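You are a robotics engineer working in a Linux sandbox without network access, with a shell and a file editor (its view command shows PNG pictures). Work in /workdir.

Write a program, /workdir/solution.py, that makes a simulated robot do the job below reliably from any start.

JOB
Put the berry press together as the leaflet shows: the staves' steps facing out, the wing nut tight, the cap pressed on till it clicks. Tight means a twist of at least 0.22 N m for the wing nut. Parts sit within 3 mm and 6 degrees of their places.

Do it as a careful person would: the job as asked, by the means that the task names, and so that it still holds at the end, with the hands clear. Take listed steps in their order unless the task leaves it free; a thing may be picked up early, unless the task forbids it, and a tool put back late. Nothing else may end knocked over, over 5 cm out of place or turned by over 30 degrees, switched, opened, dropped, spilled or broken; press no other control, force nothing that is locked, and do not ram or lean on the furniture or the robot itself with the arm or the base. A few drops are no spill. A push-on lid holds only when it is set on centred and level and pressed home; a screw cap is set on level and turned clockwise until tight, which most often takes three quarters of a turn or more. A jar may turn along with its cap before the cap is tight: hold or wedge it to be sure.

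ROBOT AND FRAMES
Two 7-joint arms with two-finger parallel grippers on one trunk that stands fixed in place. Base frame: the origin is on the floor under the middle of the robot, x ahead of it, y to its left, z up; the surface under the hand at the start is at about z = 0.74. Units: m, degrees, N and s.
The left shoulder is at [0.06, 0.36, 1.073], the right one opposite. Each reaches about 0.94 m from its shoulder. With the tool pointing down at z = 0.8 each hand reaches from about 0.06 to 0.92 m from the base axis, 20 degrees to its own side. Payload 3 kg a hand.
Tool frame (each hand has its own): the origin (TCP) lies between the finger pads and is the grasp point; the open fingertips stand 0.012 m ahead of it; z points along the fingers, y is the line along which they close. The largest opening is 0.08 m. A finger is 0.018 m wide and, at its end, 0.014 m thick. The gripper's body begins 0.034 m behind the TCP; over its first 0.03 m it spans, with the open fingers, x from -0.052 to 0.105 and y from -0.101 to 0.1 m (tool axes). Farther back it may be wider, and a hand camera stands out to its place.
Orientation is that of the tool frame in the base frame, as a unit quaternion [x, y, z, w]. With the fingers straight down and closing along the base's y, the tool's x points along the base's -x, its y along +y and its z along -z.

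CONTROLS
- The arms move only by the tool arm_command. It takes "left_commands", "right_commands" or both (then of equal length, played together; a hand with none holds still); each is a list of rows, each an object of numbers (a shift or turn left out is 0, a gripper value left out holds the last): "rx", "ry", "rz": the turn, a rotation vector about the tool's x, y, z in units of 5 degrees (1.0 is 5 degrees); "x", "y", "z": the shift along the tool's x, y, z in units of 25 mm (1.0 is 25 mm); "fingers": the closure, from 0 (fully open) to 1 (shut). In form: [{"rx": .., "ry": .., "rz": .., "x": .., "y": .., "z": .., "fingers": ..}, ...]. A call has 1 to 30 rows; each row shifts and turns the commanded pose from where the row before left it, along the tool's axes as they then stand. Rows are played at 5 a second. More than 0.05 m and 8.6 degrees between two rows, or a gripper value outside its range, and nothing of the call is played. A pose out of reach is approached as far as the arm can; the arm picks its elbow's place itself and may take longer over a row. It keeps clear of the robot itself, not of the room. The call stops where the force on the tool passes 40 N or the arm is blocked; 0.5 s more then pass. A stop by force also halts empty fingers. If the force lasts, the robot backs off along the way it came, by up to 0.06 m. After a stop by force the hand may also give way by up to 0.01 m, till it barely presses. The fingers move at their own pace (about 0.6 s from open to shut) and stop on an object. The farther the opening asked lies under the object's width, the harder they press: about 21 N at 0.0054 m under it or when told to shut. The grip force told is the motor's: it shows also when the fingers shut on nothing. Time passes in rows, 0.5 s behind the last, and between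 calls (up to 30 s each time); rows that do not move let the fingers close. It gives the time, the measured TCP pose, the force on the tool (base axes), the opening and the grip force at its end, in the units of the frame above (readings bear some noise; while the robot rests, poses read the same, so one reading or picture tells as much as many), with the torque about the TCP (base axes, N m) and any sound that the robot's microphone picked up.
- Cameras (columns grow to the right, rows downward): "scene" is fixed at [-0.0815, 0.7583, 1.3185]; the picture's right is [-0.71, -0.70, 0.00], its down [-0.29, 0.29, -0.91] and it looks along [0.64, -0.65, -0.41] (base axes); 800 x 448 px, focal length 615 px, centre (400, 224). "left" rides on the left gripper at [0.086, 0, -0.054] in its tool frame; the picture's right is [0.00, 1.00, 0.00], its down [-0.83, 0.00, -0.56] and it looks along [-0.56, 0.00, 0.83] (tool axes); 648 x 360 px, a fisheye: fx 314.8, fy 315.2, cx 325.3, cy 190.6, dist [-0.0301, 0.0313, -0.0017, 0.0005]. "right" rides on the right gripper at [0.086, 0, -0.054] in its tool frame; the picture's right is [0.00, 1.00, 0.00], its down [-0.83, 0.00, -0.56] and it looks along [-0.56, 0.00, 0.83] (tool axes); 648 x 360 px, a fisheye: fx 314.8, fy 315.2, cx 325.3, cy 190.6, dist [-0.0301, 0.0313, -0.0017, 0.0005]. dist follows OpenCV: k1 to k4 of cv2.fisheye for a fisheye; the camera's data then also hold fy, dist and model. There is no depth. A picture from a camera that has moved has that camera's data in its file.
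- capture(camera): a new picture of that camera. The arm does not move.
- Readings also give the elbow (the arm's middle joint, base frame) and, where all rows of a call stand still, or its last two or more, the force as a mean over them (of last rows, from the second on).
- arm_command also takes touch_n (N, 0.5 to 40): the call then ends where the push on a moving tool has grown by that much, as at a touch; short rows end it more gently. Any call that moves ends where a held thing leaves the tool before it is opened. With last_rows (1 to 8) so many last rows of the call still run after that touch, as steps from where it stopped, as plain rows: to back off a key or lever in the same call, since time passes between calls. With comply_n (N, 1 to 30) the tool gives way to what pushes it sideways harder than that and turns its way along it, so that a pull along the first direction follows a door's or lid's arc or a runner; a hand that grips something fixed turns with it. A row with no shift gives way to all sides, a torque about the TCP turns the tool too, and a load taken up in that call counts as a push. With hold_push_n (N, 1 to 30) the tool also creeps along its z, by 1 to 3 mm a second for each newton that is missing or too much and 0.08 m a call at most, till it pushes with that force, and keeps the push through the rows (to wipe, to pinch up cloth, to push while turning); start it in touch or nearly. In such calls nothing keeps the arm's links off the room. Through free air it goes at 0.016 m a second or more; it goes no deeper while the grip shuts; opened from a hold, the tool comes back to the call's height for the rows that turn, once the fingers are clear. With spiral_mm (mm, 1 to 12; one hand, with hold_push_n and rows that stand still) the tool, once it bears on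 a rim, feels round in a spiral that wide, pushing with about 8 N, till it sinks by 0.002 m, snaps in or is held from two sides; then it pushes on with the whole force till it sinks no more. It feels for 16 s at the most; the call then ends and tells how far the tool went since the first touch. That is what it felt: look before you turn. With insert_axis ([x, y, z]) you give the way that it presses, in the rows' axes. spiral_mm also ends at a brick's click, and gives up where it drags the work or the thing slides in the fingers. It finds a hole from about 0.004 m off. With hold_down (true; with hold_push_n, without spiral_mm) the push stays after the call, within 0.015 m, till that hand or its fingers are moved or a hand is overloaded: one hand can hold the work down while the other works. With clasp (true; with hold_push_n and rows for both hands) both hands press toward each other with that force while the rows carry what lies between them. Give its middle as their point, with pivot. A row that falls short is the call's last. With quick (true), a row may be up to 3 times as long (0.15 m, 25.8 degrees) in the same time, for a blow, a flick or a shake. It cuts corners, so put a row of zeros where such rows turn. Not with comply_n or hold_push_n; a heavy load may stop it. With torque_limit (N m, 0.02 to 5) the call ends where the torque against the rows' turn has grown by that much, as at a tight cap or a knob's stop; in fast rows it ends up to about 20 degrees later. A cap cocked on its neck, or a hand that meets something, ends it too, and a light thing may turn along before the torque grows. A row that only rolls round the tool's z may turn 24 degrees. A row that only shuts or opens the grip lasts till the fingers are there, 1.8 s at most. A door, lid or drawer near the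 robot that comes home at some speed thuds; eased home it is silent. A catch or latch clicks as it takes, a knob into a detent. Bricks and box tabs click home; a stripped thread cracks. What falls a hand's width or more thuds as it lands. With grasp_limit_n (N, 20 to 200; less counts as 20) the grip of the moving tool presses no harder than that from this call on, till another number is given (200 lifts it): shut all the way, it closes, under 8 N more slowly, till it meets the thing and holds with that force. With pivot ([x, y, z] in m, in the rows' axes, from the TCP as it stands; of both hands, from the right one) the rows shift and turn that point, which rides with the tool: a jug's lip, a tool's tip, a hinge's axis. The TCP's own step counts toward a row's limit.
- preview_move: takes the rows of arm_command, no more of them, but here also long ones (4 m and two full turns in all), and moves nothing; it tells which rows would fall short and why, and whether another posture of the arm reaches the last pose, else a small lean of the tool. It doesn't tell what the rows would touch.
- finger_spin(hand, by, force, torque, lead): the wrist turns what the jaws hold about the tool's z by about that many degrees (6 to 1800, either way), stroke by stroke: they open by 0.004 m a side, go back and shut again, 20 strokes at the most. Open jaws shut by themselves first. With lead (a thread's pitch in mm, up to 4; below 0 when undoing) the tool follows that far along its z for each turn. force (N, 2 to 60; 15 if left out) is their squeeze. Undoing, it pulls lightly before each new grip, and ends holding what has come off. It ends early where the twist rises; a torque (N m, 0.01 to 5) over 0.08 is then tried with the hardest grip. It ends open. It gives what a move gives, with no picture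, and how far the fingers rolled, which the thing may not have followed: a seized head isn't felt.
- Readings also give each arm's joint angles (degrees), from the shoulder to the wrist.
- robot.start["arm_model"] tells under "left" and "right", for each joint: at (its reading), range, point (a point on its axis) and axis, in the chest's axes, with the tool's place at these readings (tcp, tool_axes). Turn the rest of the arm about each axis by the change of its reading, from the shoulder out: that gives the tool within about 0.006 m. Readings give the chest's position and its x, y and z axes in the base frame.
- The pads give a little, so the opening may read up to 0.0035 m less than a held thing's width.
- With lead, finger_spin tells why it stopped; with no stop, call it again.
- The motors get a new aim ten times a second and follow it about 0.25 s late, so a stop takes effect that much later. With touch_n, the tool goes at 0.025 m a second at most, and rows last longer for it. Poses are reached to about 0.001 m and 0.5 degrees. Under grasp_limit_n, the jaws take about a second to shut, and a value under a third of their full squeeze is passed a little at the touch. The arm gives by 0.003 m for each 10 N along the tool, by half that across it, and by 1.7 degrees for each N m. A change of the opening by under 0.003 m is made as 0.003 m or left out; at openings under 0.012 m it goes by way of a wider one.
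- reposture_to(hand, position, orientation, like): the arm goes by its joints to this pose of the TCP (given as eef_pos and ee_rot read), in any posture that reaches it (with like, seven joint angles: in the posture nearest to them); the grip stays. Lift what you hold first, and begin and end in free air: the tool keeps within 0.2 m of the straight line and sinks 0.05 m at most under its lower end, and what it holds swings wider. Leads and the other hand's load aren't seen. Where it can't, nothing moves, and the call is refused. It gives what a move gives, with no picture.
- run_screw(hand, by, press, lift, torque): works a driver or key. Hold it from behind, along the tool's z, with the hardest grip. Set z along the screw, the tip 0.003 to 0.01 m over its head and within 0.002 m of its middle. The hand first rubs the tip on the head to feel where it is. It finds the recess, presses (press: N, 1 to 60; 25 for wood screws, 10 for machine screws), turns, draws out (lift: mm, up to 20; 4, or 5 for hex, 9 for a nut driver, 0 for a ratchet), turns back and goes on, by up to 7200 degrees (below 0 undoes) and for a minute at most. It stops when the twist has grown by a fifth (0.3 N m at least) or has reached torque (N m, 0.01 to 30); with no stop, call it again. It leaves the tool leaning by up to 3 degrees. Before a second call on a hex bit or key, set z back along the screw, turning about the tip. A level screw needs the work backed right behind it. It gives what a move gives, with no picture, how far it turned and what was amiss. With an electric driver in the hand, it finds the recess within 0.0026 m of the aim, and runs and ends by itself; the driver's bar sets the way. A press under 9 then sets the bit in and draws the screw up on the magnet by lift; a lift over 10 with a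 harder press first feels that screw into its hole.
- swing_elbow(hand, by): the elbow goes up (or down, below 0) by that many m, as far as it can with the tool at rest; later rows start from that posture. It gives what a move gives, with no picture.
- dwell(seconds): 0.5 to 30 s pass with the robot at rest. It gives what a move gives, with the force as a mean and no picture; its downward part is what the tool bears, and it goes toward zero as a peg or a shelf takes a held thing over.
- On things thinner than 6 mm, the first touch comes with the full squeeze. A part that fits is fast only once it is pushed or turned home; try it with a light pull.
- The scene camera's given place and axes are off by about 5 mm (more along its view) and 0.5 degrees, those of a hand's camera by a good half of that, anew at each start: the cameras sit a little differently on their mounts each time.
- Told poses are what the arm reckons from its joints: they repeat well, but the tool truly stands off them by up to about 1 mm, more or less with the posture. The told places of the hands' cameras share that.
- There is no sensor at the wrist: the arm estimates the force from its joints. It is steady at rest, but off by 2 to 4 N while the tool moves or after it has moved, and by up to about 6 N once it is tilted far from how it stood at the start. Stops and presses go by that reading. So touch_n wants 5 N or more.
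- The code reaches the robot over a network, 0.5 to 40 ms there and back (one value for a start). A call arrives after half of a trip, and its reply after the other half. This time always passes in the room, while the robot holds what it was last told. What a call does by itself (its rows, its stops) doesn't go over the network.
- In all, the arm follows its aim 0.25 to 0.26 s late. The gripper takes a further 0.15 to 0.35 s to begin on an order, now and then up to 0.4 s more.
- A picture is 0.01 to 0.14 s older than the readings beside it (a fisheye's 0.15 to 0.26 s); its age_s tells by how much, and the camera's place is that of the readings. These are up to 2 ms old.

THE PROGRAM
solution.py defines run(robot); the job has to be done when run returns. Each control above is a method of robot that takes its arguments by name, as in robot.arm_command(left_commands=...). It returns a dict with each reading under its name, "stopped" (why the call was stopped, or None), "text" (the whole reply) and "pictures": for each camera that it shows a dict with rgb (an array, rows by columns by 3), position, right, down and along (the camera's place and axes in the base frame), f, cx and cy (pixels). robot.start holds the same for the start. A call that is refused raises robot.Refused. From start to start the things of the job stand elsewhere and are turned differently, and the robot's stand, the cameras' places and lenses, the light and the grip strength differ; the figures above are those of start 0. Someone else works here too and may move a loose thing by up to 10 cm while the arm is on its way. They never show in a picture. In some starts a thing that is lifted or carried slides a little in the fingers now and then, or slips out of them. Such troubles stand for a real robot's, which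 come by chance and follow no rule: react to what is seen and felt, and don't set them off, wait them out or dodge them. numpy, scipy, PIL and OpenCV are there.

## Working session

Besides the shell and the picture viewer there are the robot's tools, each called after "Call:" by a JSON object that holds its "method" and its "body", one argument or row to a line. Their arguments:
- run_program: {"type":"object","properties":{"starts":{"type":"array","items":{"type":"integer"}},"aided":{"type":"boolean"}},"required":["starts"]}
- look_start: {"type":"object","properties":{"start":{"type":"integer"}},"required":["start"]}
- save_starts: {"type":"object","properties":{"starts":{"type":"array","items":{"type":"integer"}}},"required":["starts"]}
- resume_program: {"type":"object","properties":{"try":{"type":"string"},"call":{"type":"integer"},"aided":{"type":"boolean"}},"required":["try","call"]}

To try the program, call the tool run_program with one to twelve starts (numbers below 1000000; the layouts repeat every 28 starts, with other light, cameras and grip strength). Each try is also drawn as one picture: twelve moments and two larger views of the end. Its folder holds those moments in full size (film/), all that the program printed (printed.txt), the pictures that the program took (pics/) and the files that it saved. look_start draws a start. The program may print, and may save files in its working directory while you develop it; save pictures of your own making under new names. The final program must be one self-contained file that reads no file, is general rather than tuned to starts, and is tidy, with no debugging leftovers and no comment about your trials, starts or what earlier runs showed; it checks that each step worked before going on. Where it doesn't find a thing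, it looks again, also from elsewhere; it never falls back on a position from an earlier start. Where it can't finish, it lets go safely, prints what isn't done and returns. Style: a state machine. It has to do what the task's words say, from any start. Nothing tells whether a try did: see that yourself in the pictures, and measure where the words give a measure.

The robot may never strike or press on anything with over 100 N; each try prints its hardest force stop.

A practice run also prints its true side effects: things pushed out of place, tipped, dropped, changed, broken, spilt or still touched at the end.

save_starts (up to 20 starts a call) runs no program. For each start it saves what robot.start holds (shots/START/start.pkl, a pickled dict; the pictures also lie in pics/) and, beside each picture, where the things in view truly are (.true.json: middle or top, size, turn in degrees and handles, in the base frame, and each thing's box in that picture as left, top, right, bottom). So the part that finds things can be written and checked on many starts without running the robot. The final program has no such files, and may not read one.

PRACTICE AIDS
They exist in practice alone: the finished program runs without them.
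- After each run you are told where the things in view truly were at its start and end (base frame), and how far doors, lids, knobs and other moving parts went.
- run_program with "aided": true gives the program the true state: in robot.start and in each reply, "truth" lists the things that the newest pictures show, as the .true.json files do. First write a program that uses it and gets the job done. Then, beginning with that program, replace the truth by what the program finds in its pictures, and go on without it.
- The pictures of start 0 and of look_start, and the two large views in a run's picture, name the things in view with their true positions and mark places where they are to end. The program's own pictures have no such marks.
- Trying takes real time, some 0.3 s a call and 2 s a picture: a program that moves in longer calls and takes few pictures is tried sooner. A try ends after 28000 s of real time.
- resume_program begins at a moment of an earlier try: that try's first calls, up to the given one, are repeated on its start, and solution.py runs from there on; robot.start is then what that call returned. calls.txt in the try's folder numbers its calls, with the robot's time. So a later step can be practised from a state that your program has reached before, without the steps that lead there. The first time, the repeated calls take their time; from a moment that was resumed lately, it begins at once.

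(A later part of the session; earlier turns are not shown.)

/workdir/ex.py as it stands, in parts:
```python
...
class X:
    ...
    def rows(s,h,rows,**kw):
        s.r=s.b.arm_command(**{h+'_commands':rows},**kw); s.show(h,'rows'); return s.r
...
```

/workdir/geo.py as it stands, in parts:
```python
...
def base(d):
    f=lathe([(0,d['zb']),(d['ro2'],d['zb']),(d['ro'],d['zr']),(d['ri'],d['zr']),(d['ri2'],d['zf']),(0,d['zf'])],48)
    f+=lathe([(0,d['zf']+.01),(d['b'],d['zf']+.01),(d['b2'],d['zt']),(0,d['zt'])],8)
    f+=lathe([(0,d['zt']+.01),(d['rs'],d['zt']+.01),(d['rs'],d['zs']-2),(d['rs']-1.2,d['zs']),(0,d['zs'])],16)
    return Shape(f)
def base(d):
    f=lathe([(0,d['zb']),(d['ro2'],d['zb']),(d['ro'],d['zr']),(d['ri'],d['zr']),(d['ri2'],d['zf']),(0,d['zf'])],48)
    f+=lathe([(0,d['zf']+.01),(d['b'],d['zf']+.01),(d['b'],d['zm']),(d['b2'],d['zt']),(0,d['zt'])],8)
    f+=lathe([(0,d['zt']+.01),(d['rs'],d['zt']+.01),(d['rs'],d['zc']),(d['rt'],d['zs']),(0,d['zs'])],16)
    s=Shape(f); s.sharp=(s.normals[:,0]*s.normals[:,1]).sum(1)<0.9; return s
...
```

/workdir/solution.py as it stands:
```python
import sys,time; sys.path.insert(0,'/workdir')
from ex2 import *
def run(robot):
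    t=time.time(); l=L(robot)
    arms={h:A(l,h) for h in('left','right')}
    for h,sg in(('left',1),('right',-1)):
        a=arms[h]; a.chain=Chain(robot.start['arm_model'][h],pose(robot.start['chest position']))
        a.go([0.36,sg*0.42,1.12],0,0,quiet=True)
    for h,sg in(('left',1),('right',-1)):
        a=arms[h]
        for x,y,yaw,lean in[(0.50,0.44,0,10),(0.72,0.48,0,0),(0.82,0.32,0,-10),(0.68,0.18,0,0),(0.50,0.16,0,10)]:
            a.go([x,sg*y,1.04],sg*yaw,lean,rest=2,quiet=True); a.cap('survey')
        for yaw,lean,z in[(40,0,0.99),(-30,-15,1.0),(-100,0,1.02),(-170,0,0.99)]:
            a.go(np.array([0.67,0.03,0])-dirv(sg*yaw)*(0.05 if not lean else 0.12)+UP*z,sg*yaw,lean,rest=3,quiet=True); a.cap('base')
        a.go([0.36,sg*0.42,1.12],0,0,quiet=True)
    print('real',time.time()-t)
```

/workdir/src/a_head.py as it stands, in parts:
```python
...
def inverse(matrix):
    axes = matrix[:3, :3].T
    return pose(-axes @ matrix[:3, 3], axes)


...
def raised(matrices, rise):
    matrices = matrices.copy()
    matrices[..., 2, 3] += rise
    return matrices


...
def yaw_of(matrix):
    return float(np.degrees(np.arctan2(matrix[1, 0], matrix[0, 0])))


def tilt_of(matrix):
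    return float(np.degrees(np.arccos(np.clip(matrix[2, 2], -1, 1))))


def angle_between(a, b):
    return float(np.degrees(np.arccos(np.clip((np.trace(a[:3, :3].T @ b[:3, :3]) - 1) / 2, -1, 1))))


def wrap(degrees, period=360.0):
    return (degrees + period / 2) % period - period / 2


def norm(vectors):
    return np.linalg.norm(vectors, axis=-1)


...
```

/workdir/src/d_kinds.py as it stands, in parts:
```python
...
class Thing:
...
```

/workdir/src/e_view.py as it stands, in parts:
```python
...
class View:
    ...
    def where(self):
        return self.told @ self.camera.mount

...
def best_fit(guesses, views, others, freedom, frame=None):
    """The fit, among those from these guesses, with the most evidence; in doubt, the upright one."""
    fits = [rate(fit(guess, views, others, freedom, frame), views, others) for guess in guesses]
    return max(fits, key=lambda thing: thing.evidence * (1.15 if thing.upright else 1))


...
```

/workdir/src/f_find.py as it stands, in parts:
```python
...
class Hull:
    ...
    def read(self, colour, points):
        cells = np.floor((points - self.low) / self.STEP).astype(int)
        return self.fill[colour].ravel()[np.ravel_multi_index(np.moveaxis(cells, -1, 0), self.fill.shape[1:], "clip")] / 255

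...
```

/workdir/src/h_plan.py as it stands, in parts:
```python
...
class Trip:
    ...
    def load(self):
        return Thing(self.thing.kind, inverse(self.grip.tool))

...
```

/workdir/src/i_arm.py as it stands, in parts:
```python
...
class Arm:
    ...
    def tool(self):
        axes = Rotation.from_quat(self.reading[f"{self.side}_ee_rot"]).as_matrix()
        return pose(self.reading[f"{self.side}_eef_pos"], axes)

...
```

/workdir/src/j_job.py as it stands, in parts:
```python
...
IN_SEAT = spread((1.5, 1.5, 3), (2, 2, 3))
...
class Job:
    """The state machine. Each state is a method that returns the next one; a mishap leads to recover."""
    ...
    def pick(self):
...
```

```bash
cd /workdir; cat > devwrap.py <<'E'

# ---- development wrapper (not part of the final program)
import pickle as _pk, time as _tm, os as _os
np.set_printoptions(suppress=True, precision=1, linewidth=250)
_NAME={RING:'socket ring',STAVE:'oak stave',HOOP:'top hoop',PLATE:'pressing plate',SPACER:'spacer block',WASHER:'thrust washer',NUT:'wing nut',CAP:'spindle cap'}
class _L: f=None; truth=[]; clock=0; n=0
def _log(*a): print(*a,file=_L.f,flush=True)
def _terr(t):
    c=[x for x in _L.truth if x['name']==_NAME.get(t.kind)]
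    if not c: return '(no truth)'
    x=min(c,key=lambda x:norm(np.array(x['centre'])-t.middle)); e=(t.middle-x['centre'])*1000
    dy=wrap(yaw_of(t.where)-x['yaw'],360/t.kind.fold) if t.kind.fold<20 else 0
    return f"e{e} dy{dy:.0f} tilt{tilt_of(t.where):.0f}/{x['tilt']} true{np.array(x['centre'])*1000}"
class _Rec:
    def __init__(s,robot): s.r=robot; s.start=robot.start; s.Refused=robot.Refused; s.f=open('rec.pkl','wb'); s.keep('start',{},robot.start)
    def keep(s,name,kw,r):
        d=dict(r); d['pictures']={k:{a:b for a,b in p.items() if a!='rgb'} for k,p in r.get('pictures',{}).items()}; _pk.dump((name,kw,d),s.f); s.f.flush()
    def __getattr__(s,name):
        def call(**kw):
            _L.n+=1
            try: r=getattr(s.r,name)(**kw)
            except s.Refused as e: s.keep(name,kw,{'refused':str(e)}); raise
            s.keep(name,kw,r); _note(name,kw,r); return r
        return call
def _note(name,kw,r):
    if name=='capture': _L.truth=r.get('truth') or []; return
    _L.clock=r['clock']; h=kw.get('hand') or ('left' if 'left_commands' in kw else 'right')
    if r['stopped'] or r.get('heard') or 'torque_limit' in kw:
        _log('    #',_L.n,(r['stopped'] or '')[-70:],r.get('heard',''),np.array(r[h+'_eef_pos'])*1000,'F',r[h+'_wrist_force'],'T',r[h+'_torque'],'op',r[h+'_opening'])
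_in_hand,_as_seated=in_hand,as_seated
def in_hand(load,view,others):
    h=_in_hand(load,view,others); d=inverse(view.tool)@h.where@inverse(load.where)
    _log(f'    #{_L.n} in_hand a{h.agreement:.2f} slid{d[:3,3]*1000} {Rotation.from_matrix(d[:3,:3]).as_rotvec(degrees=True)}',_terr(h)); return h
def as_seated(thing,views,others):
    s=best_fit([Thing(thing.kind, raised(thing.where, r * MM)) for r in (0, 5, 11, 18)],views,others,IN_SEAT); r=_as_seated(thing,views,others)
    _log(f'    #{_L.n} seated {thing.kind.name} {bool(r)} a{s.agreement:.2f} sh{s.shown:.2f} d{(s.middle-thing.middle)*1000} {angle_between(s.where,thing.where):.1f}',_terr(s)); return r
def _wrap(name):
    f=getattr(Job,name)
    def g(J):
        t0=_tm.process_time()
        try: r=f(J)
        except Exception as e: _log(f'{name} #{_L.n} t{_L.clock} FAILED {type(e).__name__} {e}'); raise
        finally:
            if name in('take_stock','choose'): _pk.dump([[(t.kind.name,t.where) for t in x] for x in(J.fixed,J.seated,J.loose)],open(f'world_{_L.n:03d}.pkl','wb'))
        p=J.trip; x=''
        if name=='choose' and r.__name__=='approach':
            g=p.grip; x=f"{p.thing.kind.name}{'' if p.goal.on_press else ' STAGE'} {p.thing.middle*1000} {p.arm.side} w{g.width*1000:.0f} l{180-tilt_of(g.tool):.0f} z{g.tool[2,3]*1000:.0f} c{p.cost:.1f} cpu{_tm.process_time()-t0:.1f}"
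        if name=='approach': x=_terr(p.thing)+f' h{(J.arm.tool[2,3]-p.pick[2,3])*1000:.0f}'
        if name=='pick': x=f'op{J.arm.opening*1000:.1f}'
        if name=='take_stock': x=' '.join(f'{t.kind.name[:4]}:{t.agreement:.2f}'+('' if t.on_bench and t.upright else f'({t.middle*1000} tilt{tilt_of(t.where):.0f})') for t in J.loose)
        if name=='locate': x=f'{J.base.where[:3,3]*1000} {yaw_of(J.base.where):.1f} a{J.base.agreement:.2f} leaf{(J.fixed[1].where[:3,3]-J.base.where[:3,3])*1000}'
        if name=='turn_nut': x=_terr(J.seated[-1])+f' stalls{J.stalls}'
        if x or name in('survey','recover','try_again','finish','press_cap'): _log(('' if name=='choose' else '  ')+f'{name} #{_L.n} t{_L.clock}',x)
        return r
    g.__name__=name; setattr(Job,name,g)
for _n in 'locate survey take_stock choose approach pick carry line_up insert try_again check straddle_nut turn_nut press_cap recover put_back finish'.split(): _wrap(_n)
def run(robot):
    _L.f=open('log.txt','w'); t=_tm.time()
    Job(_Rec(robot)).run(); _log('real',round(_tm.time()-t),'cpu',round(_tm.process_time()),'clock',_L.clock)
E
cat > build.sh <<'E'
#!/bin/bash
# usage: build.sh [dev]
cd /workdir
if [ "$1" = dev ]; then (echo 'import os; os.environ["OPENBLAS_NUM_THREADS"]="1"'; for f in src/*.py; do cat $f; echo; done; cat devwrap.py) > solution.py
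else for f in src/*.py; do cat $f; [ $f != src/j_job.py ] && echo; done > solution.py; fi
python -c "import ast;ast.parse(open('/workdir/solution.py').read())"
E
chmod +x build.sh; ./build.sh dev; wc -l solution.py
```

```text
1764 solution.py
```

Call:
{"method": "run_program", "body": {
  "starts": [30,32],
  "aided": true
}}

```text
start 30: the program ran to its end; ended at 1741 s after 865 calls; force stops 0; side effects: none; picture: runs/023_start30/film.png
truly, at the start (base frame, m): socket ring middle [0.563, -0.075, 0.752], turned -88.0 degrees; oak stave middle [0.537, 0.293, 0.787], turned -55.0 degrees; oak stave middle [0.462, 0.288, 0.787], turned -126.0 degrees; oak stave middle [0.678, 0.314, 0.787], turned -64.0 degrees; oak stave middle [0.854, 0.307, 0.787], turned 111.0 degrees; oak stave middle [0.806, 0.532, 0.787], turned 145.0 degrees; oak stave middle [0.814, 0.204, 0.787], turned -137.0 degrees; oak stave middle [0.564, 0.198, 0.787], turned -106.0 degrees; oak stave middle [0.843, 0.143, 0.787], turned -165.0 degrees; top hoop middle [0.749, -0.11, 0.749], turned -61.0 degrees; pressing plate middle [0.563, 0.073, 0.766], turned 67.0 degrees; spacer block middle [0.599, 0.554, 0.752], turned 41.0 degrees; spacer block middle [0.883, 0.476, 0.752], turned 126.0 degrees; thrust washer middle [0.677, -0.357, 0.744], turned 153.0 degrees; wing nut middle [0.605, -0.367, 0.75], turned -63.0 degrees; spindle cap middle [0.631, -0.297, 0.749], turned 87.0 degrees
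truly, at the end (base frame, m): socket ring middle [0.73, 0.1, 0.787], turned 0.0 degrees; oak stave middle [0.674, 0.099, 0.826], turned -180.0 degrees; oak stave middle [0.785, 0.1, 0.827], turned 1.0 degrees; oak stave middle [0.769, 0.139, 0.826], turned 45.0 degrees; oak stave middle [0.69, 0.139, 0.827], turned 135.0 degrees; oak stave middle [0.729, 0.155, 0.826], turned 90.0 degrees; oak stave middle [0.769, 0.061, 0.827], turned -44.0 degrees; oak stave middle [0.691, 0.06, 0.826], turned -135.0 degrees; oak stave middle [0.73, 0.044, 0.827], turned -89.0 degrees; top hoop middle [0.729, 0.101, 0.861], turned -89.0 degrees; pressing plate middle [0.73, 0.1, 0.809], turned 41.0 degrees; spacer block middle [0.731, 0.099, 0.871], turned 1.0 degrees; spacer block middle [0.73, 0.1, 0.847], turned 91.0 degrees; thrust washer middle [0.73, 0.099, 0.887], turned 161.0 degrees; wing nut middle [0.73, 0.1, 0.901], turned -64.0 degrees; spindle cap middle [0.73, 0.1, 0.924], turned -144.0 degrees
try_again: the wing nut won't go in
turn_nut: the fingers didn't close on the wing tips
turn_nut: the fingers didn't close on the wing tips
turn_nut: the fingers didn't close on the wing tips
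turn_nut: the fingers didn't close on the wing tips
turn_nut: the fingers didn't close on the wing tips
turn_nut: the fingers didn't close on the wing tips
turn_nut: the arm fell short of its aim
turn_nut: the fingers didn't close on the wing tips
try_again: the cap won't go in
The press is together.

start 32: the program ran to its end; ended at 2733 s after 1213 calls; force stops 2, the hardest at 48 N; side effects: none; picture: runs/023_start32/film.png
truly, at the start (base frame, m): socket ring middle [0.589, -0.239, 0.752], turned -82.0 degrees; oak stave middle [0.415, 0.127, 0.787], turned 61.0 degrees; oak stave middle [0.685, 0.115, 0.787], turned -8.0 degrees; oak stave middle [0.834, 0.247, 0.787], turned -126.0 degrees; oak stave middle [0.792, 0.058, 0.787], turned -159.0 degrees; oak stave middle [0.746, 0.103, 0.787], turned -157.0 degrees; oak stave middle [0.832, -0.018, 0.787], turned 161.0 degrees; oak stave middle [0.907, 0.353, 0.787], turned 37.0 degrees; oak stave middle [0.414, 0.268, 0.787], turned -163.0 degrees; top hoop middle [0.905, -0.383, 0.749], turned 27.0 degrees; pressing plate middle [0.586, 0.224, 0.766], turned -20.0 degrees; spacer block middle [0.828, 0.167, 0.752], turned -1.0 degrees; spacer block middle [0.618, 0.387, 0.752], turned 159.0 degrees; thrust washer middle [0.56, -0.085, 0.744], turned -150.0 degrees; wing nut middle [0.448, -0.308, 0.75], turned 127.0 degrees; spindle cap middle [0.702, -0.444, 0.749], turned 74.0 degrees
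truly, at the end (base frame, m): socket ring middle [0.68, 0.0, 0.787], turned -44.0 degrees; oak stave middle [0.624, -0.001, 0.826], turned -179.0 degrees; oak stave middle [0.719, -0.038, 0.827], turned -44.0 degrees; oak stave middle [0.719, 0.04, 0.826], turned 46.0 degrees; oak stave middle [0.681, -0.055, 0.827], turned -89.0 degrees; oak stave middle [0.64, 0.039, 0.826], turned 136.0 degrees; oak stave middle [0.679, 0.056, 0.826], turned 91.0 degrees; oak stave middle [0.641, -0.039, 0.827], turned -134.0 degrees; oak stave middle [0.735, 0.001, 0.826], turned 1.0 degrees; top hoop middle [0.68, 0.002, 0.861], turned 90.0 degrees; pressing plate middle [0.68, -0.001, 0.809], turned -35.0 degrees; spacer block middle [0.681, -0.001, 0.847], turned -34.0 degrees; spacer block middle [0.68, 0.001, 0.871], turned 120.0 degrees; thrust washer middle [0.68, 0.0, 0.887], turned -135.0 degrees; wing nut middle [0.68, 0.0, 0.907], turned 101.0 degrees; spindle cap middle [0.702, -0.444, 0.749], turned 74.0 degrees
take_stock: not seen: cap
carry: there is no clear way
take_stock: not seen: cap
take_stock: not seen: cap
approach: the stave isn't seen where it was
take_stock: not seen: cap
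check: the stave isn't seen in its place
take_stock: not seen: cap
take_stock: not seen: cap
take_stock: not seen: cap
take_stock: not seen: cap
check: the stave isn't seen in its place
take_stock: not seen: cap
insert: the stave has slid too far in the fingers
take_stock: not seen: cap
take_stock: not seen: cap
turn_nut: the part slipped out of the fingers
survey: stopped in row 3 (right hand): the force on the tool passed its limit at 46 N (the readings are from after the stop); the commanded pose is now the measured one
survey: stopped in row 3 (right hand): the force on the tool passed its limit at 48 N (the readings are from after the stop); the commanded pose is now the measured one
survey: the part slipped out of the fingers
take_stock: not seen: cap
turn_nut: the fingers didn't close on the wing tips
take_stock: not seen: cap
turn_nut: the fingers didn't close on the wing tips
take_stock: not seen: cap
NOT DONE: wing nut not on, cap not on, wing nut not tight, cap not clicked home
```

```bash
cd /workdir; cut -c1-200 runs/023_start30/log.txt | head -150
```

```text
  locate #39 t63.4 [729.6 100.3 740. ] -0.2 a0.69 leaf[193.5  74.4   0. ]
  take_stock #39 t63.4 rack:0.66 sock:0.58 pres:0.84 top :0.64 stav:0.76 stav:0.61 stav:0.71 stav:0.66 stav:0.72 stav:0.59 stav:0.66 stav:0.64 spac:0.70 spac:0.76 wing:0.66 wash:0.73 cap:0.70
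choose #39 t63.4 socket ring [562.1 -74.5 752. ] right w18 l40 z21 c8.1 cpu2.2
  approach #44 t93.1 e[-1.2  1.1  0. ] dy0 tilt0/0 true[563. -75. 752.] h110
  pick #46 t100.0 op18.0
    #49 in_hand a0.70 slid[ 0.9 -0.5 -0.1] [ 0.4 -0.2  0.3] e[-1.7  1.   0.1] dy-0 tilt1/0 true[731. 100. 962.]
    #51 in_hand a0.70 slid[ 0.3  0.1 -0.1] [-0.1  0.2  0. ] e[-1.4  0.4  0.8] dy0 tilt0/0 true[730. 101. 801.]
    #55 seated socket ring True a0.74 sh0.54 d[-1.6 -0.1  0.9] 0.5 e[-2.   1.2  0.9] dy-0 tilt0/0 true[730.  99. 787.]
choose #55 t120.7 stave [842.7 143.3 787.5] left w34 l12 z92 c2.1 cpu0.7
  approach #61 t137.4 e[-1.6 -0.2  0.5] dy0 tilt0/0 true[843. 143. 787.] h38
  pick #63 t142.0 op33.0
    #66 in_hand a0.85 slid[ 1.   0.7 -0.7] [ 0.2 -0.1  0.2] e[0.7 0.1 1.4] dy0 tilt0/0 true[729.  46. 909.]
    #68 in_hand a0.90 slid[ 0.3 -0.  -0.5] [ 0.1  0.  -0.1] e[0.8 0.1 2. ] dy0 tilt0/0 true[729.  44. 853.]
    #72 seated stave True a0.87 sh0.93 d[ 0.5 -0.5  2.5] 0.7 e[-0.   0.3  2. ] dy-1 tilt0/0 true[730.  44. 827.]
choose #72 t159.3 stave [854.2 307.2 787.5] left w34 l12 z92 c1.6 cpu1.0
  approach #74 t166.0 e[0.6 0.2 0.5] dy0 tilt0/0 true[854. 307. 787.] h39
  pick #76 t170.6 op33.0
    #78 in_hand a0.74 slid[ 2.9  0.3 -2.3] [ 0.  -1.9 -0.1] e[-1.4  1.4  2.2] dy0 tilt2/0 true[691. 139. 908.]
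    #80 in_hand a0.72 slid[-0.1 -0.2 -0.1] [ 0.   0.1 -0.1] e[-1.8  1.7  3. ] dy1 tilt0/2 true[693. 138. 852.]
    #84 seated stave True a0.77 sh0.84 d[-0.4  0.6  1. ] 2.8 e[-0.9  1.2  0.5] dy0 tilt3/0 true[691. 139. 827.]
choose #84 t183.0 stave [461.2 289.  787.5] left w34 l0 z92 c1.0 cpu1.3
  approach #86 t188.1 e[-0.9 -0.5  0.5] dy-0 tilt0/0 true[462. 288. 787.] h40
  pick #88 t192.8 op33.0
    #91 in_hand a0.96 slid[ 0.6  0.7 -1. ] [-0.4 -0.4 -0.3] e[-0.6  0.9  1.6] dy-0 tilt1/0 true[785. 100. 893.]
    #93 in_hand a0.91 slid[ 0.  -0.  -0.2] [ 0.  -0.5  0.4] e[-0.1  0.2  1.3] dy-1 tilt1/0 true[786. 100. 853.]
    #97 seated stave True a0.87 sh0.43 d[ 0.  -0.5  1.5] 0.4 e[0.1 0.6 1. ] dy0 tilt0/0 true[785.  99. 827.]
choose #97 t211.7 stave [814.1 204.5 787.5] left w34 l0 z98 c3.4 cpu1.4
  approach #100 t222.5 e[-0.5 -1.2  0.5] dy-0 tilt0/0 true[814. 204. 787.] h32
  pick #102 t226.8 op32.8
    #105 in_hand a0.83 slid[ 1.6  1.  -1.7] [ 0.3 -0.4  0.3] e[0.8 0.9 2.2] dy-1 tilt1/0 true[768.  62. 941.]
    #107 in_hand a0.82 slid[-0.3  0.   0.3] [0.3 0.1 0.1] e[0.7 0.7 1.2] dy-0 tilt0/0 true[768.  60. 853.]
    #111 seated stave True a0.87 sh0.67 d[-0.1 -0.   2.3] 0.6 e[-0.3  0.9  1.8] dy-0 tilt1/0 true[769.  60. 827.]
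choose #111 t244.8 stave [563.6 198.8 787.5] left w34 l0 z98 c3.4 cpu2.0
  approach #113 t252.7 e[ 0.2 -1.4  0.5] dy1 tilt0/0 true[564. 198. 787.] h31
  pick #115 t256.4 op33.0
    #117 in_hand a0.84 slid[ 1.4  0.6 -2.4] [ 0.5 -0.4  0.8] e[0.8 0.2 2.2] dy0 tilt1/1 true[690.  61. 941.]
    #119 in_hand a0.74 slid[ 0.3 -0.1 -0.1] [0.1 0.1 0.5] e[ 0.6 -0.1  1.9] dy-1 tilt0/1 true[689.  61. 852.]
    #123 seated stave True a0.82 sh0.56 d[1.  1.3 0.3] 2.4 e[ 1.3  2.5 -0.2] dy-1 tilt2/0 true[690.  60. 827.]
choose #123 t269.4 stave [678.3 315.5 787.5] left w34 l0 z98 c3.5 cpu1.7
  approach #125 t277.4 e[ 1.3 -0.7  0.5] dy0 tilt0/0 true[678. 314. 787.] h33
  pick #127 t281.8 op33.0
    #129 in_hand a0.84 slid[ 1.2  0.7 -2.4] [ 0.8 -0.3  0.1] e[-0.   0.1  2.1] dy-0 tilt0/0 true[769. 138. 941.]
    #131 in_hand a0.76 slid[ 0.2 -0.4  0.6] [0.2 0.1 0.4] e[ 0.2 -0.2  1.2] dy-0 tilt1/0 true[769. 139. 852.]
    #135 seated stave True a0.85 sh0.67 d[-0.3 -0.   1.9] 0.6 e[-0.3  0.4  1.4] dy-1 tilt0/0 true[769. 139. 827.]
choose #135 t296.6 stave [806.1 532.1 787.5] left w34 l0 z98 c3.2 cpu1.1
  approach #137 t301.4 e[ 0.4 -1.2  0.5] dy-0 tilt0/0 true[806. 532. 787.] h33
  pick #139 t305.2 op32.8
    #141 in_hand a0.62 slid[ 4.5  0.6 -3.3] [-0.3 -1.2 -0.2] e[0.6 2.3 2.5] dy0 tilt1/0 true[729. 157. 942.]
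    #143 in_hand a0.64 slid[-1.  -0.2  1.3] [0.  0.3 0.3] e[-0.1  1.1  2.1] dy-1 tilt0/1 true[730. 154. 850.]
    #147 seated stave True a0.76 sh0.84 d[-0.   0.8  1.6] 1.7 e[0.7 1.6 1.1] dy0 tilt2/0 true[729. 155. 827.]
choose #147 t319.3 stave [536.1 294.  787.5] left w34 l0 z98 c3.5 cpu1.1
  approach #149 t323.2 e[ 0.6 -0.3  0.5] dy1 tilt0/0 true[537. 293. 787.] h32
  pick #151 t326.9 op32.8
    #153 in_hand a0.89 slid[ 2.2 -0.2 -2. ] [ 0.6 -0.3 -0.1] e[-0.2 -0.   1.8] dy0 tilt1/1 true[677. 101. 941.]
    #155 in_hand a0.77 slid[-0.5  0.   0.1] [0.1 1.1 0.4] e[1.  0.1 1.4] dy-0 tilt1/0 true[673. 100. 852.]
    #159 seated stave True a0.80 sh0.62 d[-0.1 -1.2  2.3] 1.0 e[0.  0.3 1.8] dy0 tilt1/0 true[674.  99. 827.]
choose #159 t342.1 top hoop [ 748.2 -109.4  749. ] right w14 l0 z14 c1.6 cpu1.0
  approach #165 t357.9 e[-0.9  1.4  0. ] dy0 tilt0/0 true[ 749. -110.  749.] h118
  pick #167 t365.1 op13.5
    #169 in_hand a0.56 slid[ 0.9  0.6 -0.1] [-0.1  5.9  0.4] e[-0.9 -0.6 -7.5] dy-1 tilt6/1 true[731.  99. 954.]
    #171 in_hand a0.64 slid[ 2.   0.5 -1.3] [0.5 0.2 1. ] e[-0.1 -1.4 -7.2] dy-1 tilt0/6 true[730. 100. 897.]
    #175 seated top hoop True a0.77 sh0.50 d[-2.1  1.5  0.3] 0.5 e[-1.5  0.7  0.3] dy-1 tilt0/0 true[729. 101. 861.]
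choose #175 t381.1 pressing plate [562.3  74.3 766. ] left w32 l0 z54 c2.1 cpu6.8
  approach #180 t398.7 e[0.3 0.8 0. ] dy0 tilt0/0 true[563.  73. 766.] h79
  pick #182 t404.8 op30.5
    #184 in_hand a0.69 slid[ 0.5  0.9 -1.5] [ 0.  -0.1 -0.3] e[0.5 0.7 0.6] dy0 tilt0/0 true[730. 101. 972.]
    #186 in_hand a0.70 slid[-0.1 -0.1 -0. ] [-0.  -0.1  0.5] e[0.4 1.  0.9] dy0 tilt0/0 true[729.  99. 955.]
    #191 seated pressing plate True a0.79 sh0.69 d[ 0.9 -0.8 -0.3] 0.4 e[ 0.6 -0.5 -0.3] dy0 tilt0/0 true[730. 100. 809.]
choose #191 t424.1 spacer [882.9 476.6 752. ] left w48 l24 z25 c4.3 cpu3.1
  approach #194 t434.8 e[-0.8  0.9  0. ] dy0 tilt0/0 true[883. 476. 752.] h111
  pick #196 t442.3 op47.0
    #199 in_hand a0.75 slid[-1.5  0.7 -0.8] [ 0.1 -0.3 -0.5] e[ 1.1 -0.9  1.5] dy0 tilt0/0 true[729. 101. 958.]
    #201 in_hand a0.75 slid[-0.1  0.1  1.1] [-0.4  0.9 -0.2] e[ 1.1 -0.2  1.1] dy0 tilt1/0 true[729. 101. 940.]
    #205 seated spacer True a0.64 sh0.79 d[ 1.6 -1.8 -2.2] 2.0 e[ 1.2 -1.5 -2.2] dy0 tilt2/0 true[730. 100. 847.]
choose #205 t460.8 spacer [599.5 554.5 752. ] left w48 l0 z25 c0.9 cpu4.3
  approach #207 t469.0 e[ 0.4 -0.3  0. ] dy0 tilt0/0 true[599. 554. 752.] h104
  pick #209 t476.4 op46.7
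    #211 in_hand a0.65 slid[-0.9  0.9  0.5] [-0.3 -1.8 -0.5] e[ 1.8 -1.2 -0.8] dy0 tilt2/1 true[728. 101. 957.]
    #213 in_hand a0.64 slid[ 0.5 -0.   0.1] [-0.   0.1 -0.3] e[ 1.4 -0.5 -0.8] dy0 tilt0/2 true[729. 101. 943.]
    #217 seated spacer True a0.72 sh0.77 d[1.1 0.1 0.3] 0.8 e[-0.3  1.4  0.3] dy0 tilt1/0 true[731.  99. 871.]
choose #217 t491.7 washer [ 675.8 -356.   744. ] right w38 l12 z15 c2.6 cpu1.1
  approach #222 t502.4 e[-2.1  1.2  0. ] dy0 tilt0/0 true[ 677. -357.  744.] h120
  pick #224 t510.4 op36.7
    #226 in_hand a0.77 slid[-2.1  1.4  2.2] [-0.7  0.5  0.1] e[ 0.2  1.9 -1. ] dy0 tilt1/0 true[730. 101. 948.]
    #228 in_hand a0.76 slid[ 0.4  0.2 -0.3] [0.3 0.1 0. ] e[-0.3  1.7 -1.4] dy0 tilt0/1 true[730.  98. 934.]
    #232 seated washer True a0.75 sh0.75 d[-0.1  0.2 -1.6] 1.9 e[-0.5  1.5 -1.6] dy0 tilt2/0 true[730.  99. 887.]
choose #232 t524.2 wing nut [ 603.7 -366.7  750. ] right w32 l12 z16 c1.6 cpu0.8
  approach #235 t529.8 e[-1.4 -0.5  0. ] dy-0 tilt0/0 true[ 605. -367.  750.] h118
  pick #237 t537.5 op31.5
    #240 in_hand a0.62 slid[-0.9  1.5  0.6] [ 0.1  0.1 -0. ] e[-0.2  1.3 -0. ] dy-0 tilt0/0 true[730. 101. 956.]
    #242 in_hand a0.67 slid[-2.5  0.2  2.6] [-0.4  4.  -0.2] e[ 1.   3.9 -2.6] dy0 tilt4/0 true[730.  98. 939.]
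    # 243 ommanded pose now lies on the row's line, as far along as the tool got  [727.7  97.5 933.6] F [0.4, 1.6, 0.7] T [0.01, -0.18, -0.13] op 0.0315
  try_again #244 t551.7 
    #245 in_hand a0.69 slid[-0.2 -0.4  0.2] [ 0.5 -0.3  0.2] e[ 2.1  3.9 -2.6] dy-0 tilt1/4 true[727.  97. 946.]
    #247 in_hand a0.70 slid[ 0.1  0.3 -0.1] [-0.2 -0.  -0.5] e[ 1.1  3.2 -2.9] dy0 tilt0/4 true[728.  98. 942.]
    # 248 ommanded pose now lies on the row's line, as far along as the tool got  [727.2  96.9 934.7] F [-0.1, 3.0, 0.3] T [-0.13, -0.16, -0.06] op 0.0315
  try_again #249 t557.5 
    #250 in_hand a0.68 slid[-0.1  0.1  0.1] [-0.1 -0.4  0. ] e[ 1.4  3.5 -2.2] dy0 tilt1/5 true[727.  97. 946.]
    #252 in_hand a0.68 slid[ 0.4 -0.1 -0.1] [-0.4  0.2 -0.1] e[ 1.   3.3 -2.2] dy-0 tilt0/4 true[728.  97. 941.]
    # 253 ommanded pose now lies on the row's line, as far along as the tool got  [726.7  96.7 935. ] F [0.4, 1.5, 0.7] T [0.04, -0.19, -0.1] op 0.0315
  try_again #254 t563.1 
    #255 in_hand a0.67 slid[-0.6  0.1  0.2] [ 0.3 -0.4 -0. ] e[ 2.   4.3 -2.7] dy-0 tilt1/5 true[726.  96. 947.]
    #257 in_hand a0.67 slid[ 0.3  0.1 -0.2] [-0.1  0.1  0. ] e[ 1.6  3.7 -2.2] dy-0 tilt0/4 true[727.  97. 941.]
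    # 258 ommanded pose now lies on the row's line, as far along as the tool got  [728.2  98.1 933.1] F [2.3, 3.6, -1.7] T [0.13, -0.34, -0.09] op 0.0315
  try_again #259 t568.8 
    #260 in_hand a0.68 slid[-0.2  0.1  0.3] [ 0.  -0.4 -0. ] e[ 1.6  3.9 -2.4] dy-0 tilt0/4 true[728.  97. 947.]
    #262 in_hand a0.66 slid[ 0.1 -0.2 -0. ] [-0.1 -0.   0.1] e[ 0.9  3.4 -3. ] dy-0 tilt0/4 true[728.  97. 942.]
    # 263 ommanded pose now lies on the row's line, as far along as the tool got  [727.8  97.5 933.6] F [0.8, 2.1, 0.3] T [-0.06, -0.3, -0.12] op 0.0315
try_again #264 t574.6 FAILED Mishap the wing nut won't go in
  recover #264 t574.6 
    #266 in_hand a0.58 slid[-0.9 -0.7  0.1] [ 0.2 -0.6 -0.1] e[-4.2  3.4 -1.7] dy-0 tilt1/5 true[533. -51. 871.]
    #268 in_hand a0.66 slid[ 0.6 -0.2  0.2] [ 0.1 -0.1  0.5] e[-3.6  3.5 -2. ] dy-0 tilt0/4 true[533. -53. 766.]
  survey #309 t649.4 
    #309 seated washer True a0.60 sh0.80 d[ 0.7 -0.5  0.8] 0.8 e[0.4 0.8 0.8] dy0 tilt1/0 true[730.  99. 887.]
  take_stock #309 t649.4 rack:0.61 wing:0.75 cap:0.71
choose #309 t649.4 wing nut [531.5 -51.2 750. ] left w32 l0 z16 c0.4 cpu0.7
  approach #312 t660.8 e[-0.1  1.   0. ] dy-0 tilt0/0 true[533. -52. 750.] h112
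  pick #314 t668.3 op31.5
    #316 in_hand a0.65 slid[-1.2  0.7  0.2] [ 0.1 -2.2  0.1] e[ 0.9 -1.  -0.3] dy0 tilt2/0 true[730. 102. 955.]
    #318 in_hand a0.63 slid[ 0.5  0.2 -0.1] [-0.1  0.3  0.1] e[ 0.8 -0.3 -0.1] dy-0 tilt0/2 true[729. 101. 940.]
    #322 seated wing nut True a0.67 sh0.69 d[0.7 0.2 0.9] 0.8 e[0.4 0.5 0.9] dy0 tilt1/0 true[730. 100. 912.]
turn_nut #329 t696.1 FAILED Mishap the fingers didn't close on the wing tips
  recover #329 t696.1 
  survey #366 t755.9 
    #366 seated wing nut True a0.56 sh0.82 d[ 0.2 -0.1  0.6] 1.4 e[-0.2  0.2  0.6] dy1 tilt1/0 true[730. 100. 912.]
  take_stock #366 t755.9 rack:0.59 cap:0.65
turn_nut #374 t779.5 FAILED Mishap the fingers didn't close on the wing tips
  recover #374 t779.5 
  survey #413 t842.7 
    #413 seated wing nut True a0.58 sh0.82 d[ 0.2 -0.3  0.7] 1.4 e[-0.2  0.   0.7] dy0 tilt1/0 true[730. 100. 912.]
  take_stock #413 t842.7 rack:0.64 cap:0.61
turn_nut #421 t866.5 FAILED Mishap the fingers didn't close on the wing tips
  recover #421 t866.5 
  survey #460 t929.5 
    #460 seated wing nut True a0.57 sh0.84 d[ 0.3 -0.1  0.6] 1.6 e[-0.1  0.2  0.6] dy0 tilt2/0 true[730. 100. 912.]
  take_stock #460 t929.5 rack:0.63 cap:0.72
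    # 468   [730.   99.9 914.9] F [-0.6, 1.6, 4.7] T [-0.21, -0.11, 0.15] op 0.068
  turn_nut #469 t960.8 e[-0.4  0.3  0.2] dy-0 tilt0/0 true[730. 100. 912.] stalls0
    # 473   [731.4 100.5 911.3] F [9.4, 0.8, 2.4] T [-0.12, 0.21, 0.07] op 0.068
  turn_nut #474 t974.8 e[-0.4  0.3  0.5] dy1 tilt0/0 true[730. 100. 911.] stalls0
turn_nut #478 t981.6 FAILED Mishap the fingers didn't close on the wing tips
  recover #478 t981.6 
  survey #517 t1043.6 
    #517 seated wing nut True a0.56 sh0.84 d[ 0.5 -0.3 -0.7] 3.0 e[ 0.2 -0.   0.8] dy0 tilt1/0 true[730. 100. 910.]
  take_stock #517 t1043.6 rack:0.62 cap:0.70
    # 525   [730.1 100.  913.5] F [1.0, 2.0, 5.7] T [-0.06, 0.08, 0.0] op 0.068
  turn_nut #526 t1074.4 e[-0.4  0.3  0.8] dy-0 tilt0/0 true[730. 100. 910.] stalls0
    # 530   [731.7 100.5 909.4] F [11.1, 1.9, 1.7] T [-0.3, -0.12, 0.2] op 0.068
  turn_nut #531 t1088.6 e[-0.4  0.3  0.7] dy-0 tilt0/0 true[730. 100. 909.] stalls0
turn_nut #535 t1096.0 FAILED Mishap the fingers didn't close on the wing tips
```

View /workdir/runs/023_start30/film.png

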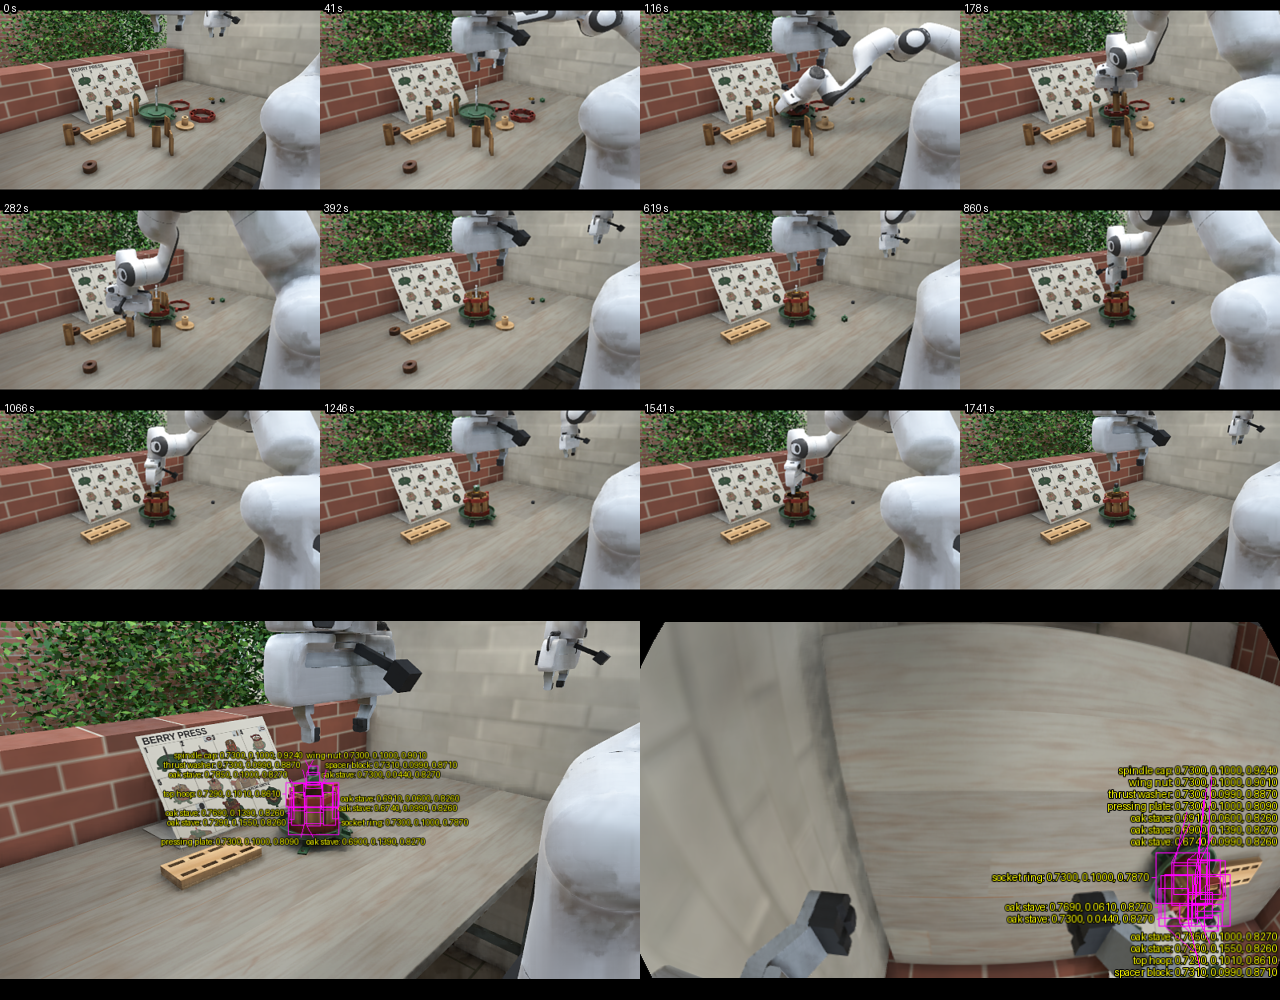

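```bash
cd /workdir; cat > rec.py <<'E'
import pickle,sys,numpy as np
from scipy.spatial.transform import Rotation
def rec(run):
    out=[]; f=open(f'/workdir/runs/{run}/rec.pkl','rb')
    try:
        while True: out.append(pickle.load(f))
    except EOFError: return out
if __name__=='__main__':
    np.set_printoptions(suppress=True,precision=1,linewidth=250)
    R=rec(sys.argv[1])
    for n in range(int(sys.argv[2]),int(sys.argv[3])+1):
        name,kw,r=R[n]
        if name=='capture':
            t=[(x['centre'],x['yaw'],x['tilt']) for x in r.get('truth') or [] if len(sys.argv)>4 and sys.argv[4] in x['name']]; print(n,'capture',t); continue
        if 'refused' in r: print(n,r); continue
        h=kw.get('hand') or ('left' if 'left_commands' in kw else 'right'); rows=kw.get(h+'_commands',[])
        M=Rotation.from_quat(r[h+'_ee_rot']).as_matrix()
        print(n,h[0],r['clock'],len(rows),{k:v for k,v in kw.items() if k in('touch_n','torque_limit')},rows[0].get('fingers','') if rows else name,np.array(r[h+'_eef_pos'])*1000,f'yaw{np.degrees(np.arctan2(-M[1,0],-M[0,0])):.0f} lean{np.degrees(np.arccos(-M[2,2])):.1f}','op',r[h+'_opening'],'F',r[h+'_wrist_force'],'Tz',r[h+'_torque'][2],np.array(r[h+'_joint angles']).astype(int),(r['stopped'] or '')[:70],r.get('heard',''))
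E
python rec.py 023_start30 322 329 nut; python rec.py 023_start30 464 478 nut; tail -32 runs/023_start30/log.txt | cut -c1-170
```

```text
322 capture [([0.73, 0.1, 0.912], -60.0, 0)]
323 l 686.5 16 {}  [729.6 100.4 955.4] yaw-155 lean0.5 op 0.0495 F [0.7, 1.0, 2.3] Tz 0.17 [   4   38   22   82  -16   62 -125]  
324 l 687.6 1 {} 0.0 [729.8 100.3 954.2] yaw-155 lean0.5 op 0.0795 F [1.0, 0.9, 1.8] Tz 0.18 [   4   38   22   82  -16   62 -124]  
325 l 690.5 6 {'touch_n': 8}  [730.1 100.7 914.3] yaw-155 lean0.5 op 0.0795 F [0.8, 0.0, 0.6] Tz 0.14 [   5   41   20   83  -16   57 -124]  
326 capture [([0.73, 0.1, 0.912], -60.0, 0)]
327 l 693.5 11 {}  [730.4 100.  916.9] yaw-88 lean0.1 op 0.0795 F [2.0, 0.0, 0.5] Tz 0.09 [ 14  39   9  83  -7  57 -63]  
328 l 695.0 1 {} 1.0 [729.9  99.9 917. ] yaw-88 lean0.2 op 0.0315 F [-0.4, 0.1, 0.7] Tz 0.09 [ 14  39   9  83  -7  57 -63]  
329 l 696.1 1 {} 0.0 [730.9 100.2 916.3] yaw-88 lean0.1 op 0.08 F [1.3, 0.2, 0.2] Tz 0.03 [ 14  40   9  83  -7  57 -63]  
464 l 946.2 7 {'touch_n': 8}  [729.6 100.9 914.8] yaw-155 lean0.1 op 0.08 F [0.3, 0.7, 1.9] Tz 0.24 [  14   39    8   84   -6   56 -130]  
465 capture [([0.73, 0.1, 0.912], -60.0, 0)]
466 l 952.2 26 {}  [729.7  99.7 915.6] yaw30 lean0.2 op 0.08 F [0.6, 2.0, 2.1] Tz 0.13 [ 38  41 -22  83  17  58  41]  
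467 l 953.8 1 {} 1.0 [729.7  99.7 915.6] yaw30 lean0.1 op 0.068 F [0.3, 2.0, 2.2] Tz 0.14 [ 38  41 -22  83  17  58  41]  
468 l 959.3 25 {'torque_limit': 0.45}  [730.   99.9 914.9] yaw-155 lean0.2 op 0.068 F [-0.6, 1.6, 4.7] Tz 0.15 [  14   39    9   83   -6   56 -130]  
469 l 960.8 1 {} 0.0 [729.9  99.9 914.8] yaw-155 lean0.1 op 0.08 F [0.3, 1.2, 0.9] Tz 0.13 [  14   39    9   83   -6   56 -130]  
470 capture [([0.73, 0.1, 0.911], 115.0, 0)]
471 l 966.6 25 {}  [728.2  98.8 912.2] yaw26 lean0.1 op 0.08 F [0.5, 0.7, 1.3] Tz 0.13 [ 38  41 -21  84  16  57  37]  
472 l 968.2 1 {} 1.0 [728.2  98.9 912.1] yaw26 lean0.2 op 0.068 F [0.7, 0.8, 1.2] Tz 0.12 [ 38  41 -21  84  16  57  37]  
473 l 973.5 24 {'torque_limit': 0.45}  [731.4 100.5 911.3] yaw-155 lean0.1 op 0.068 F [9.4, 0.8, 2.4] Tz 0.07 [  13   40    9   83   -7   56 -130]  
474 l 974.8 1 {} 0.0 [731.4 100.5 911.3] yaw-155 lean0.2 op 0.08 F [0.9, 1.1, 1.2] Tz 0.09 [  13   40    9   83   -7   56 -130]  
475 capture [([0.73, 0.1, 0.91], -65.0, 0)]
476 l 978.1 13 {}  [728.3  98.3 913.5] yaw-72 lean0.2 op 0.08 F [0.7, 0.7, 0.6] Tz 0.13 [ 24  39  -3  84   3  56 -52]  
477 l 979.8 1 {} 1.0 [729.8  99.6 913.8] yaw-72 lean0.1 op 0.0315 F [6.2, 1.8, 0.4] Tz -0.03 [ 24  39  -3  84   3  56 -52]  
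478 l 981.6 1 {} 0.0 [729.8  99.5 913.7] yaw-72 leannan op 0.08 F [1.0, 0.4, 0.6] Tz -0.03 [ 24  39  -3  84   3  56 -52]  
  pick #771 t1586.3 op20.8
    #773 in_hand a0.76 slid[-2.   1.2  1.5] [ 0.1 -1.1  0. ] e[ 1.   2.2 -1.3] dy0 tilt1/0 true[729. 101. 954.]
    #775 in_hand a0.74 slid[ 0.3  0.3 -0.2] [-0.1  0.4 -0. ] e[ 0.9  1.9 -1.3] dy0 tilt1/2 true[728.  98. 939.]
  try_again #777 t1596.2 
    #778 in_hand a0.73 slid[-0.4  0.2  0.2] [-0.3 -0.1  0. ] e[ 1.1  2.6 -1. ] dy0 tilt1/1 true[728.  98. 941.]
    #780 in_hand a0.75 slid[-0.  -0.3 -0. ] [ 0.1 -0.2 -0. ] e[ 1.3  2.3 -1.2] dy0 tilt0/1 true[728.  98. 939.]
  try_again #782 t1601.7 
    #783 in_hand a0.73 slid[ 0.3  0.  -0.1] [ 0.   0.1 -0.1] e[ 0.3  2.3 -0.5] dy0 tilt0/1 true[728.  98. 941.]
    #785 in_hand a0.74 slid[-0.2  0.1  0.1] [ 0.2 -0.3 -0.1] e[ 0.7  2.4 -0.9] dy0 tilt1/1 true[728.  98. 938.]
  try_again #787 t1607.1 
    #788 in_hand a0.74 slid[-0.4 -0.2  0.1] [-0.2  0.1  0.2] e[ 1.   3.  -0.9] dy0 tilt0/1 true[728.  97. 940.]
    #790 in_hand a0.75 slid[ 0.2  0.  -0. ] [ 0.1 -0.1  0. ] e[ 1.2  3.1 -1.1] dy0 tilt0/1 true[728.  97. 939.]
  try_again #792 t1612.6 
    #793 in_hand a0.73 slid[ 0.   0.3 -0. ] [-0.2  0.2 -0.1] e[ 1.2  2.6 -1.2] dy0 tilt0/1 true[728.  98. 942.]
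    #795 in_hand a0.73 slid[0.2 0.1 0.1] [-0.1  0.  -0.1] e[ 1.   2.4 -1.5] dy0 tilt0/1 true[728.  98. 939.]
try_again #797 t1618.2 FAILED Mishap the cap won't go in
  recover #797 t1618.2 
    #799 in_hand a0.74 slid[-0.8 -1.1 -0.4] [0.9 0.2 0. ] e[-3.1  2.1 -0.6] dy0 tilt1/1 true[533. -51. 869.]
    #801 in_hand a0.84 slid[-0.1  0.1  0.2] [-0.6 -0.3 -0.1] e[-2.8  2.3  0. ] dy0 tilt1/1 true[532. -51. 764.]
  survey #843 t1691.6 
    #843 seated wing nut True a0.53 sh0.77 d[ 0.1 -0.3  0.5] 0.9 e[-0.2  0.   0.6] dy0 tilt1/0 true[730. 100. 901.]
  take_stock #843 t1691.6 rack:0.60 cap:0.75
choose #843 t1691.6 cap [531.6 -51.9 749. ] left w22 l0 z14 c0.7 cpu2.3
  approach #846 t1704.0 e[ 0.2 -0.2  0. ] dy0 tilt0/0 true[533. -52. 749.] h120
  pick #848 t1711.5 op20.8
    #850 in_hand a0.85 slid[-1.2  1.   0. ] [-0.1 -1.5 -0. ] e[ 1.5 -1.4  0.8] dy0 tilt1/0 true[730. 101. 953.]
    #852 in_hand a0.82 slid[ 0.4 -0.1 -0.5] [ 0.1  0.2 -0.1] e[ 0.6 -0.7  0.8] dy0 tilt0/1 true[729. 101. 939.]
    #856 seated cap True a0.71 sh1.00 d[ 1.2 -0.3  0.9] 0.6 e[0.8 1.  0.9] dy0 tilt1/0 true[730.  99. 924.]
    # 861 ommanded pose now lies on the row's line, as far along as the tool got snap [730.2 100.6 944.8] F [0.1, 1.8, 3.2] T [-0.11, -0.15, 0.22] op 0.0
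  press_cap #862 t1734.4 
  finish #865 t1740.7 
real 1540 cpu 164 clock 1740.7/workdir/rec.py:18: RuntimeWarning: invalid value encountered in arccos
  print(n,h[0],r['clock'],len(rows),{k:v for k,v in kw.items() if k in('touch_n','torque_limit')},rows[0].get('fingers','') if rows else name,np.array(r[h+'_eef_pos'])*1000,f'yaw{np.degrees(np.arctan2(-M[1,0],-M[0,0])):.0f} lean{np.degrees(np.arccos(-M[2,2])):.1f}','op',r[h+'_opening'],'F',r[h+'_wrist_force'],'Tz',r[h+'_torque'][2],np.array(r[h+'_joint angles']).astype(int),(r['stopped'] or '')[:70],r.get('heard',''))
```

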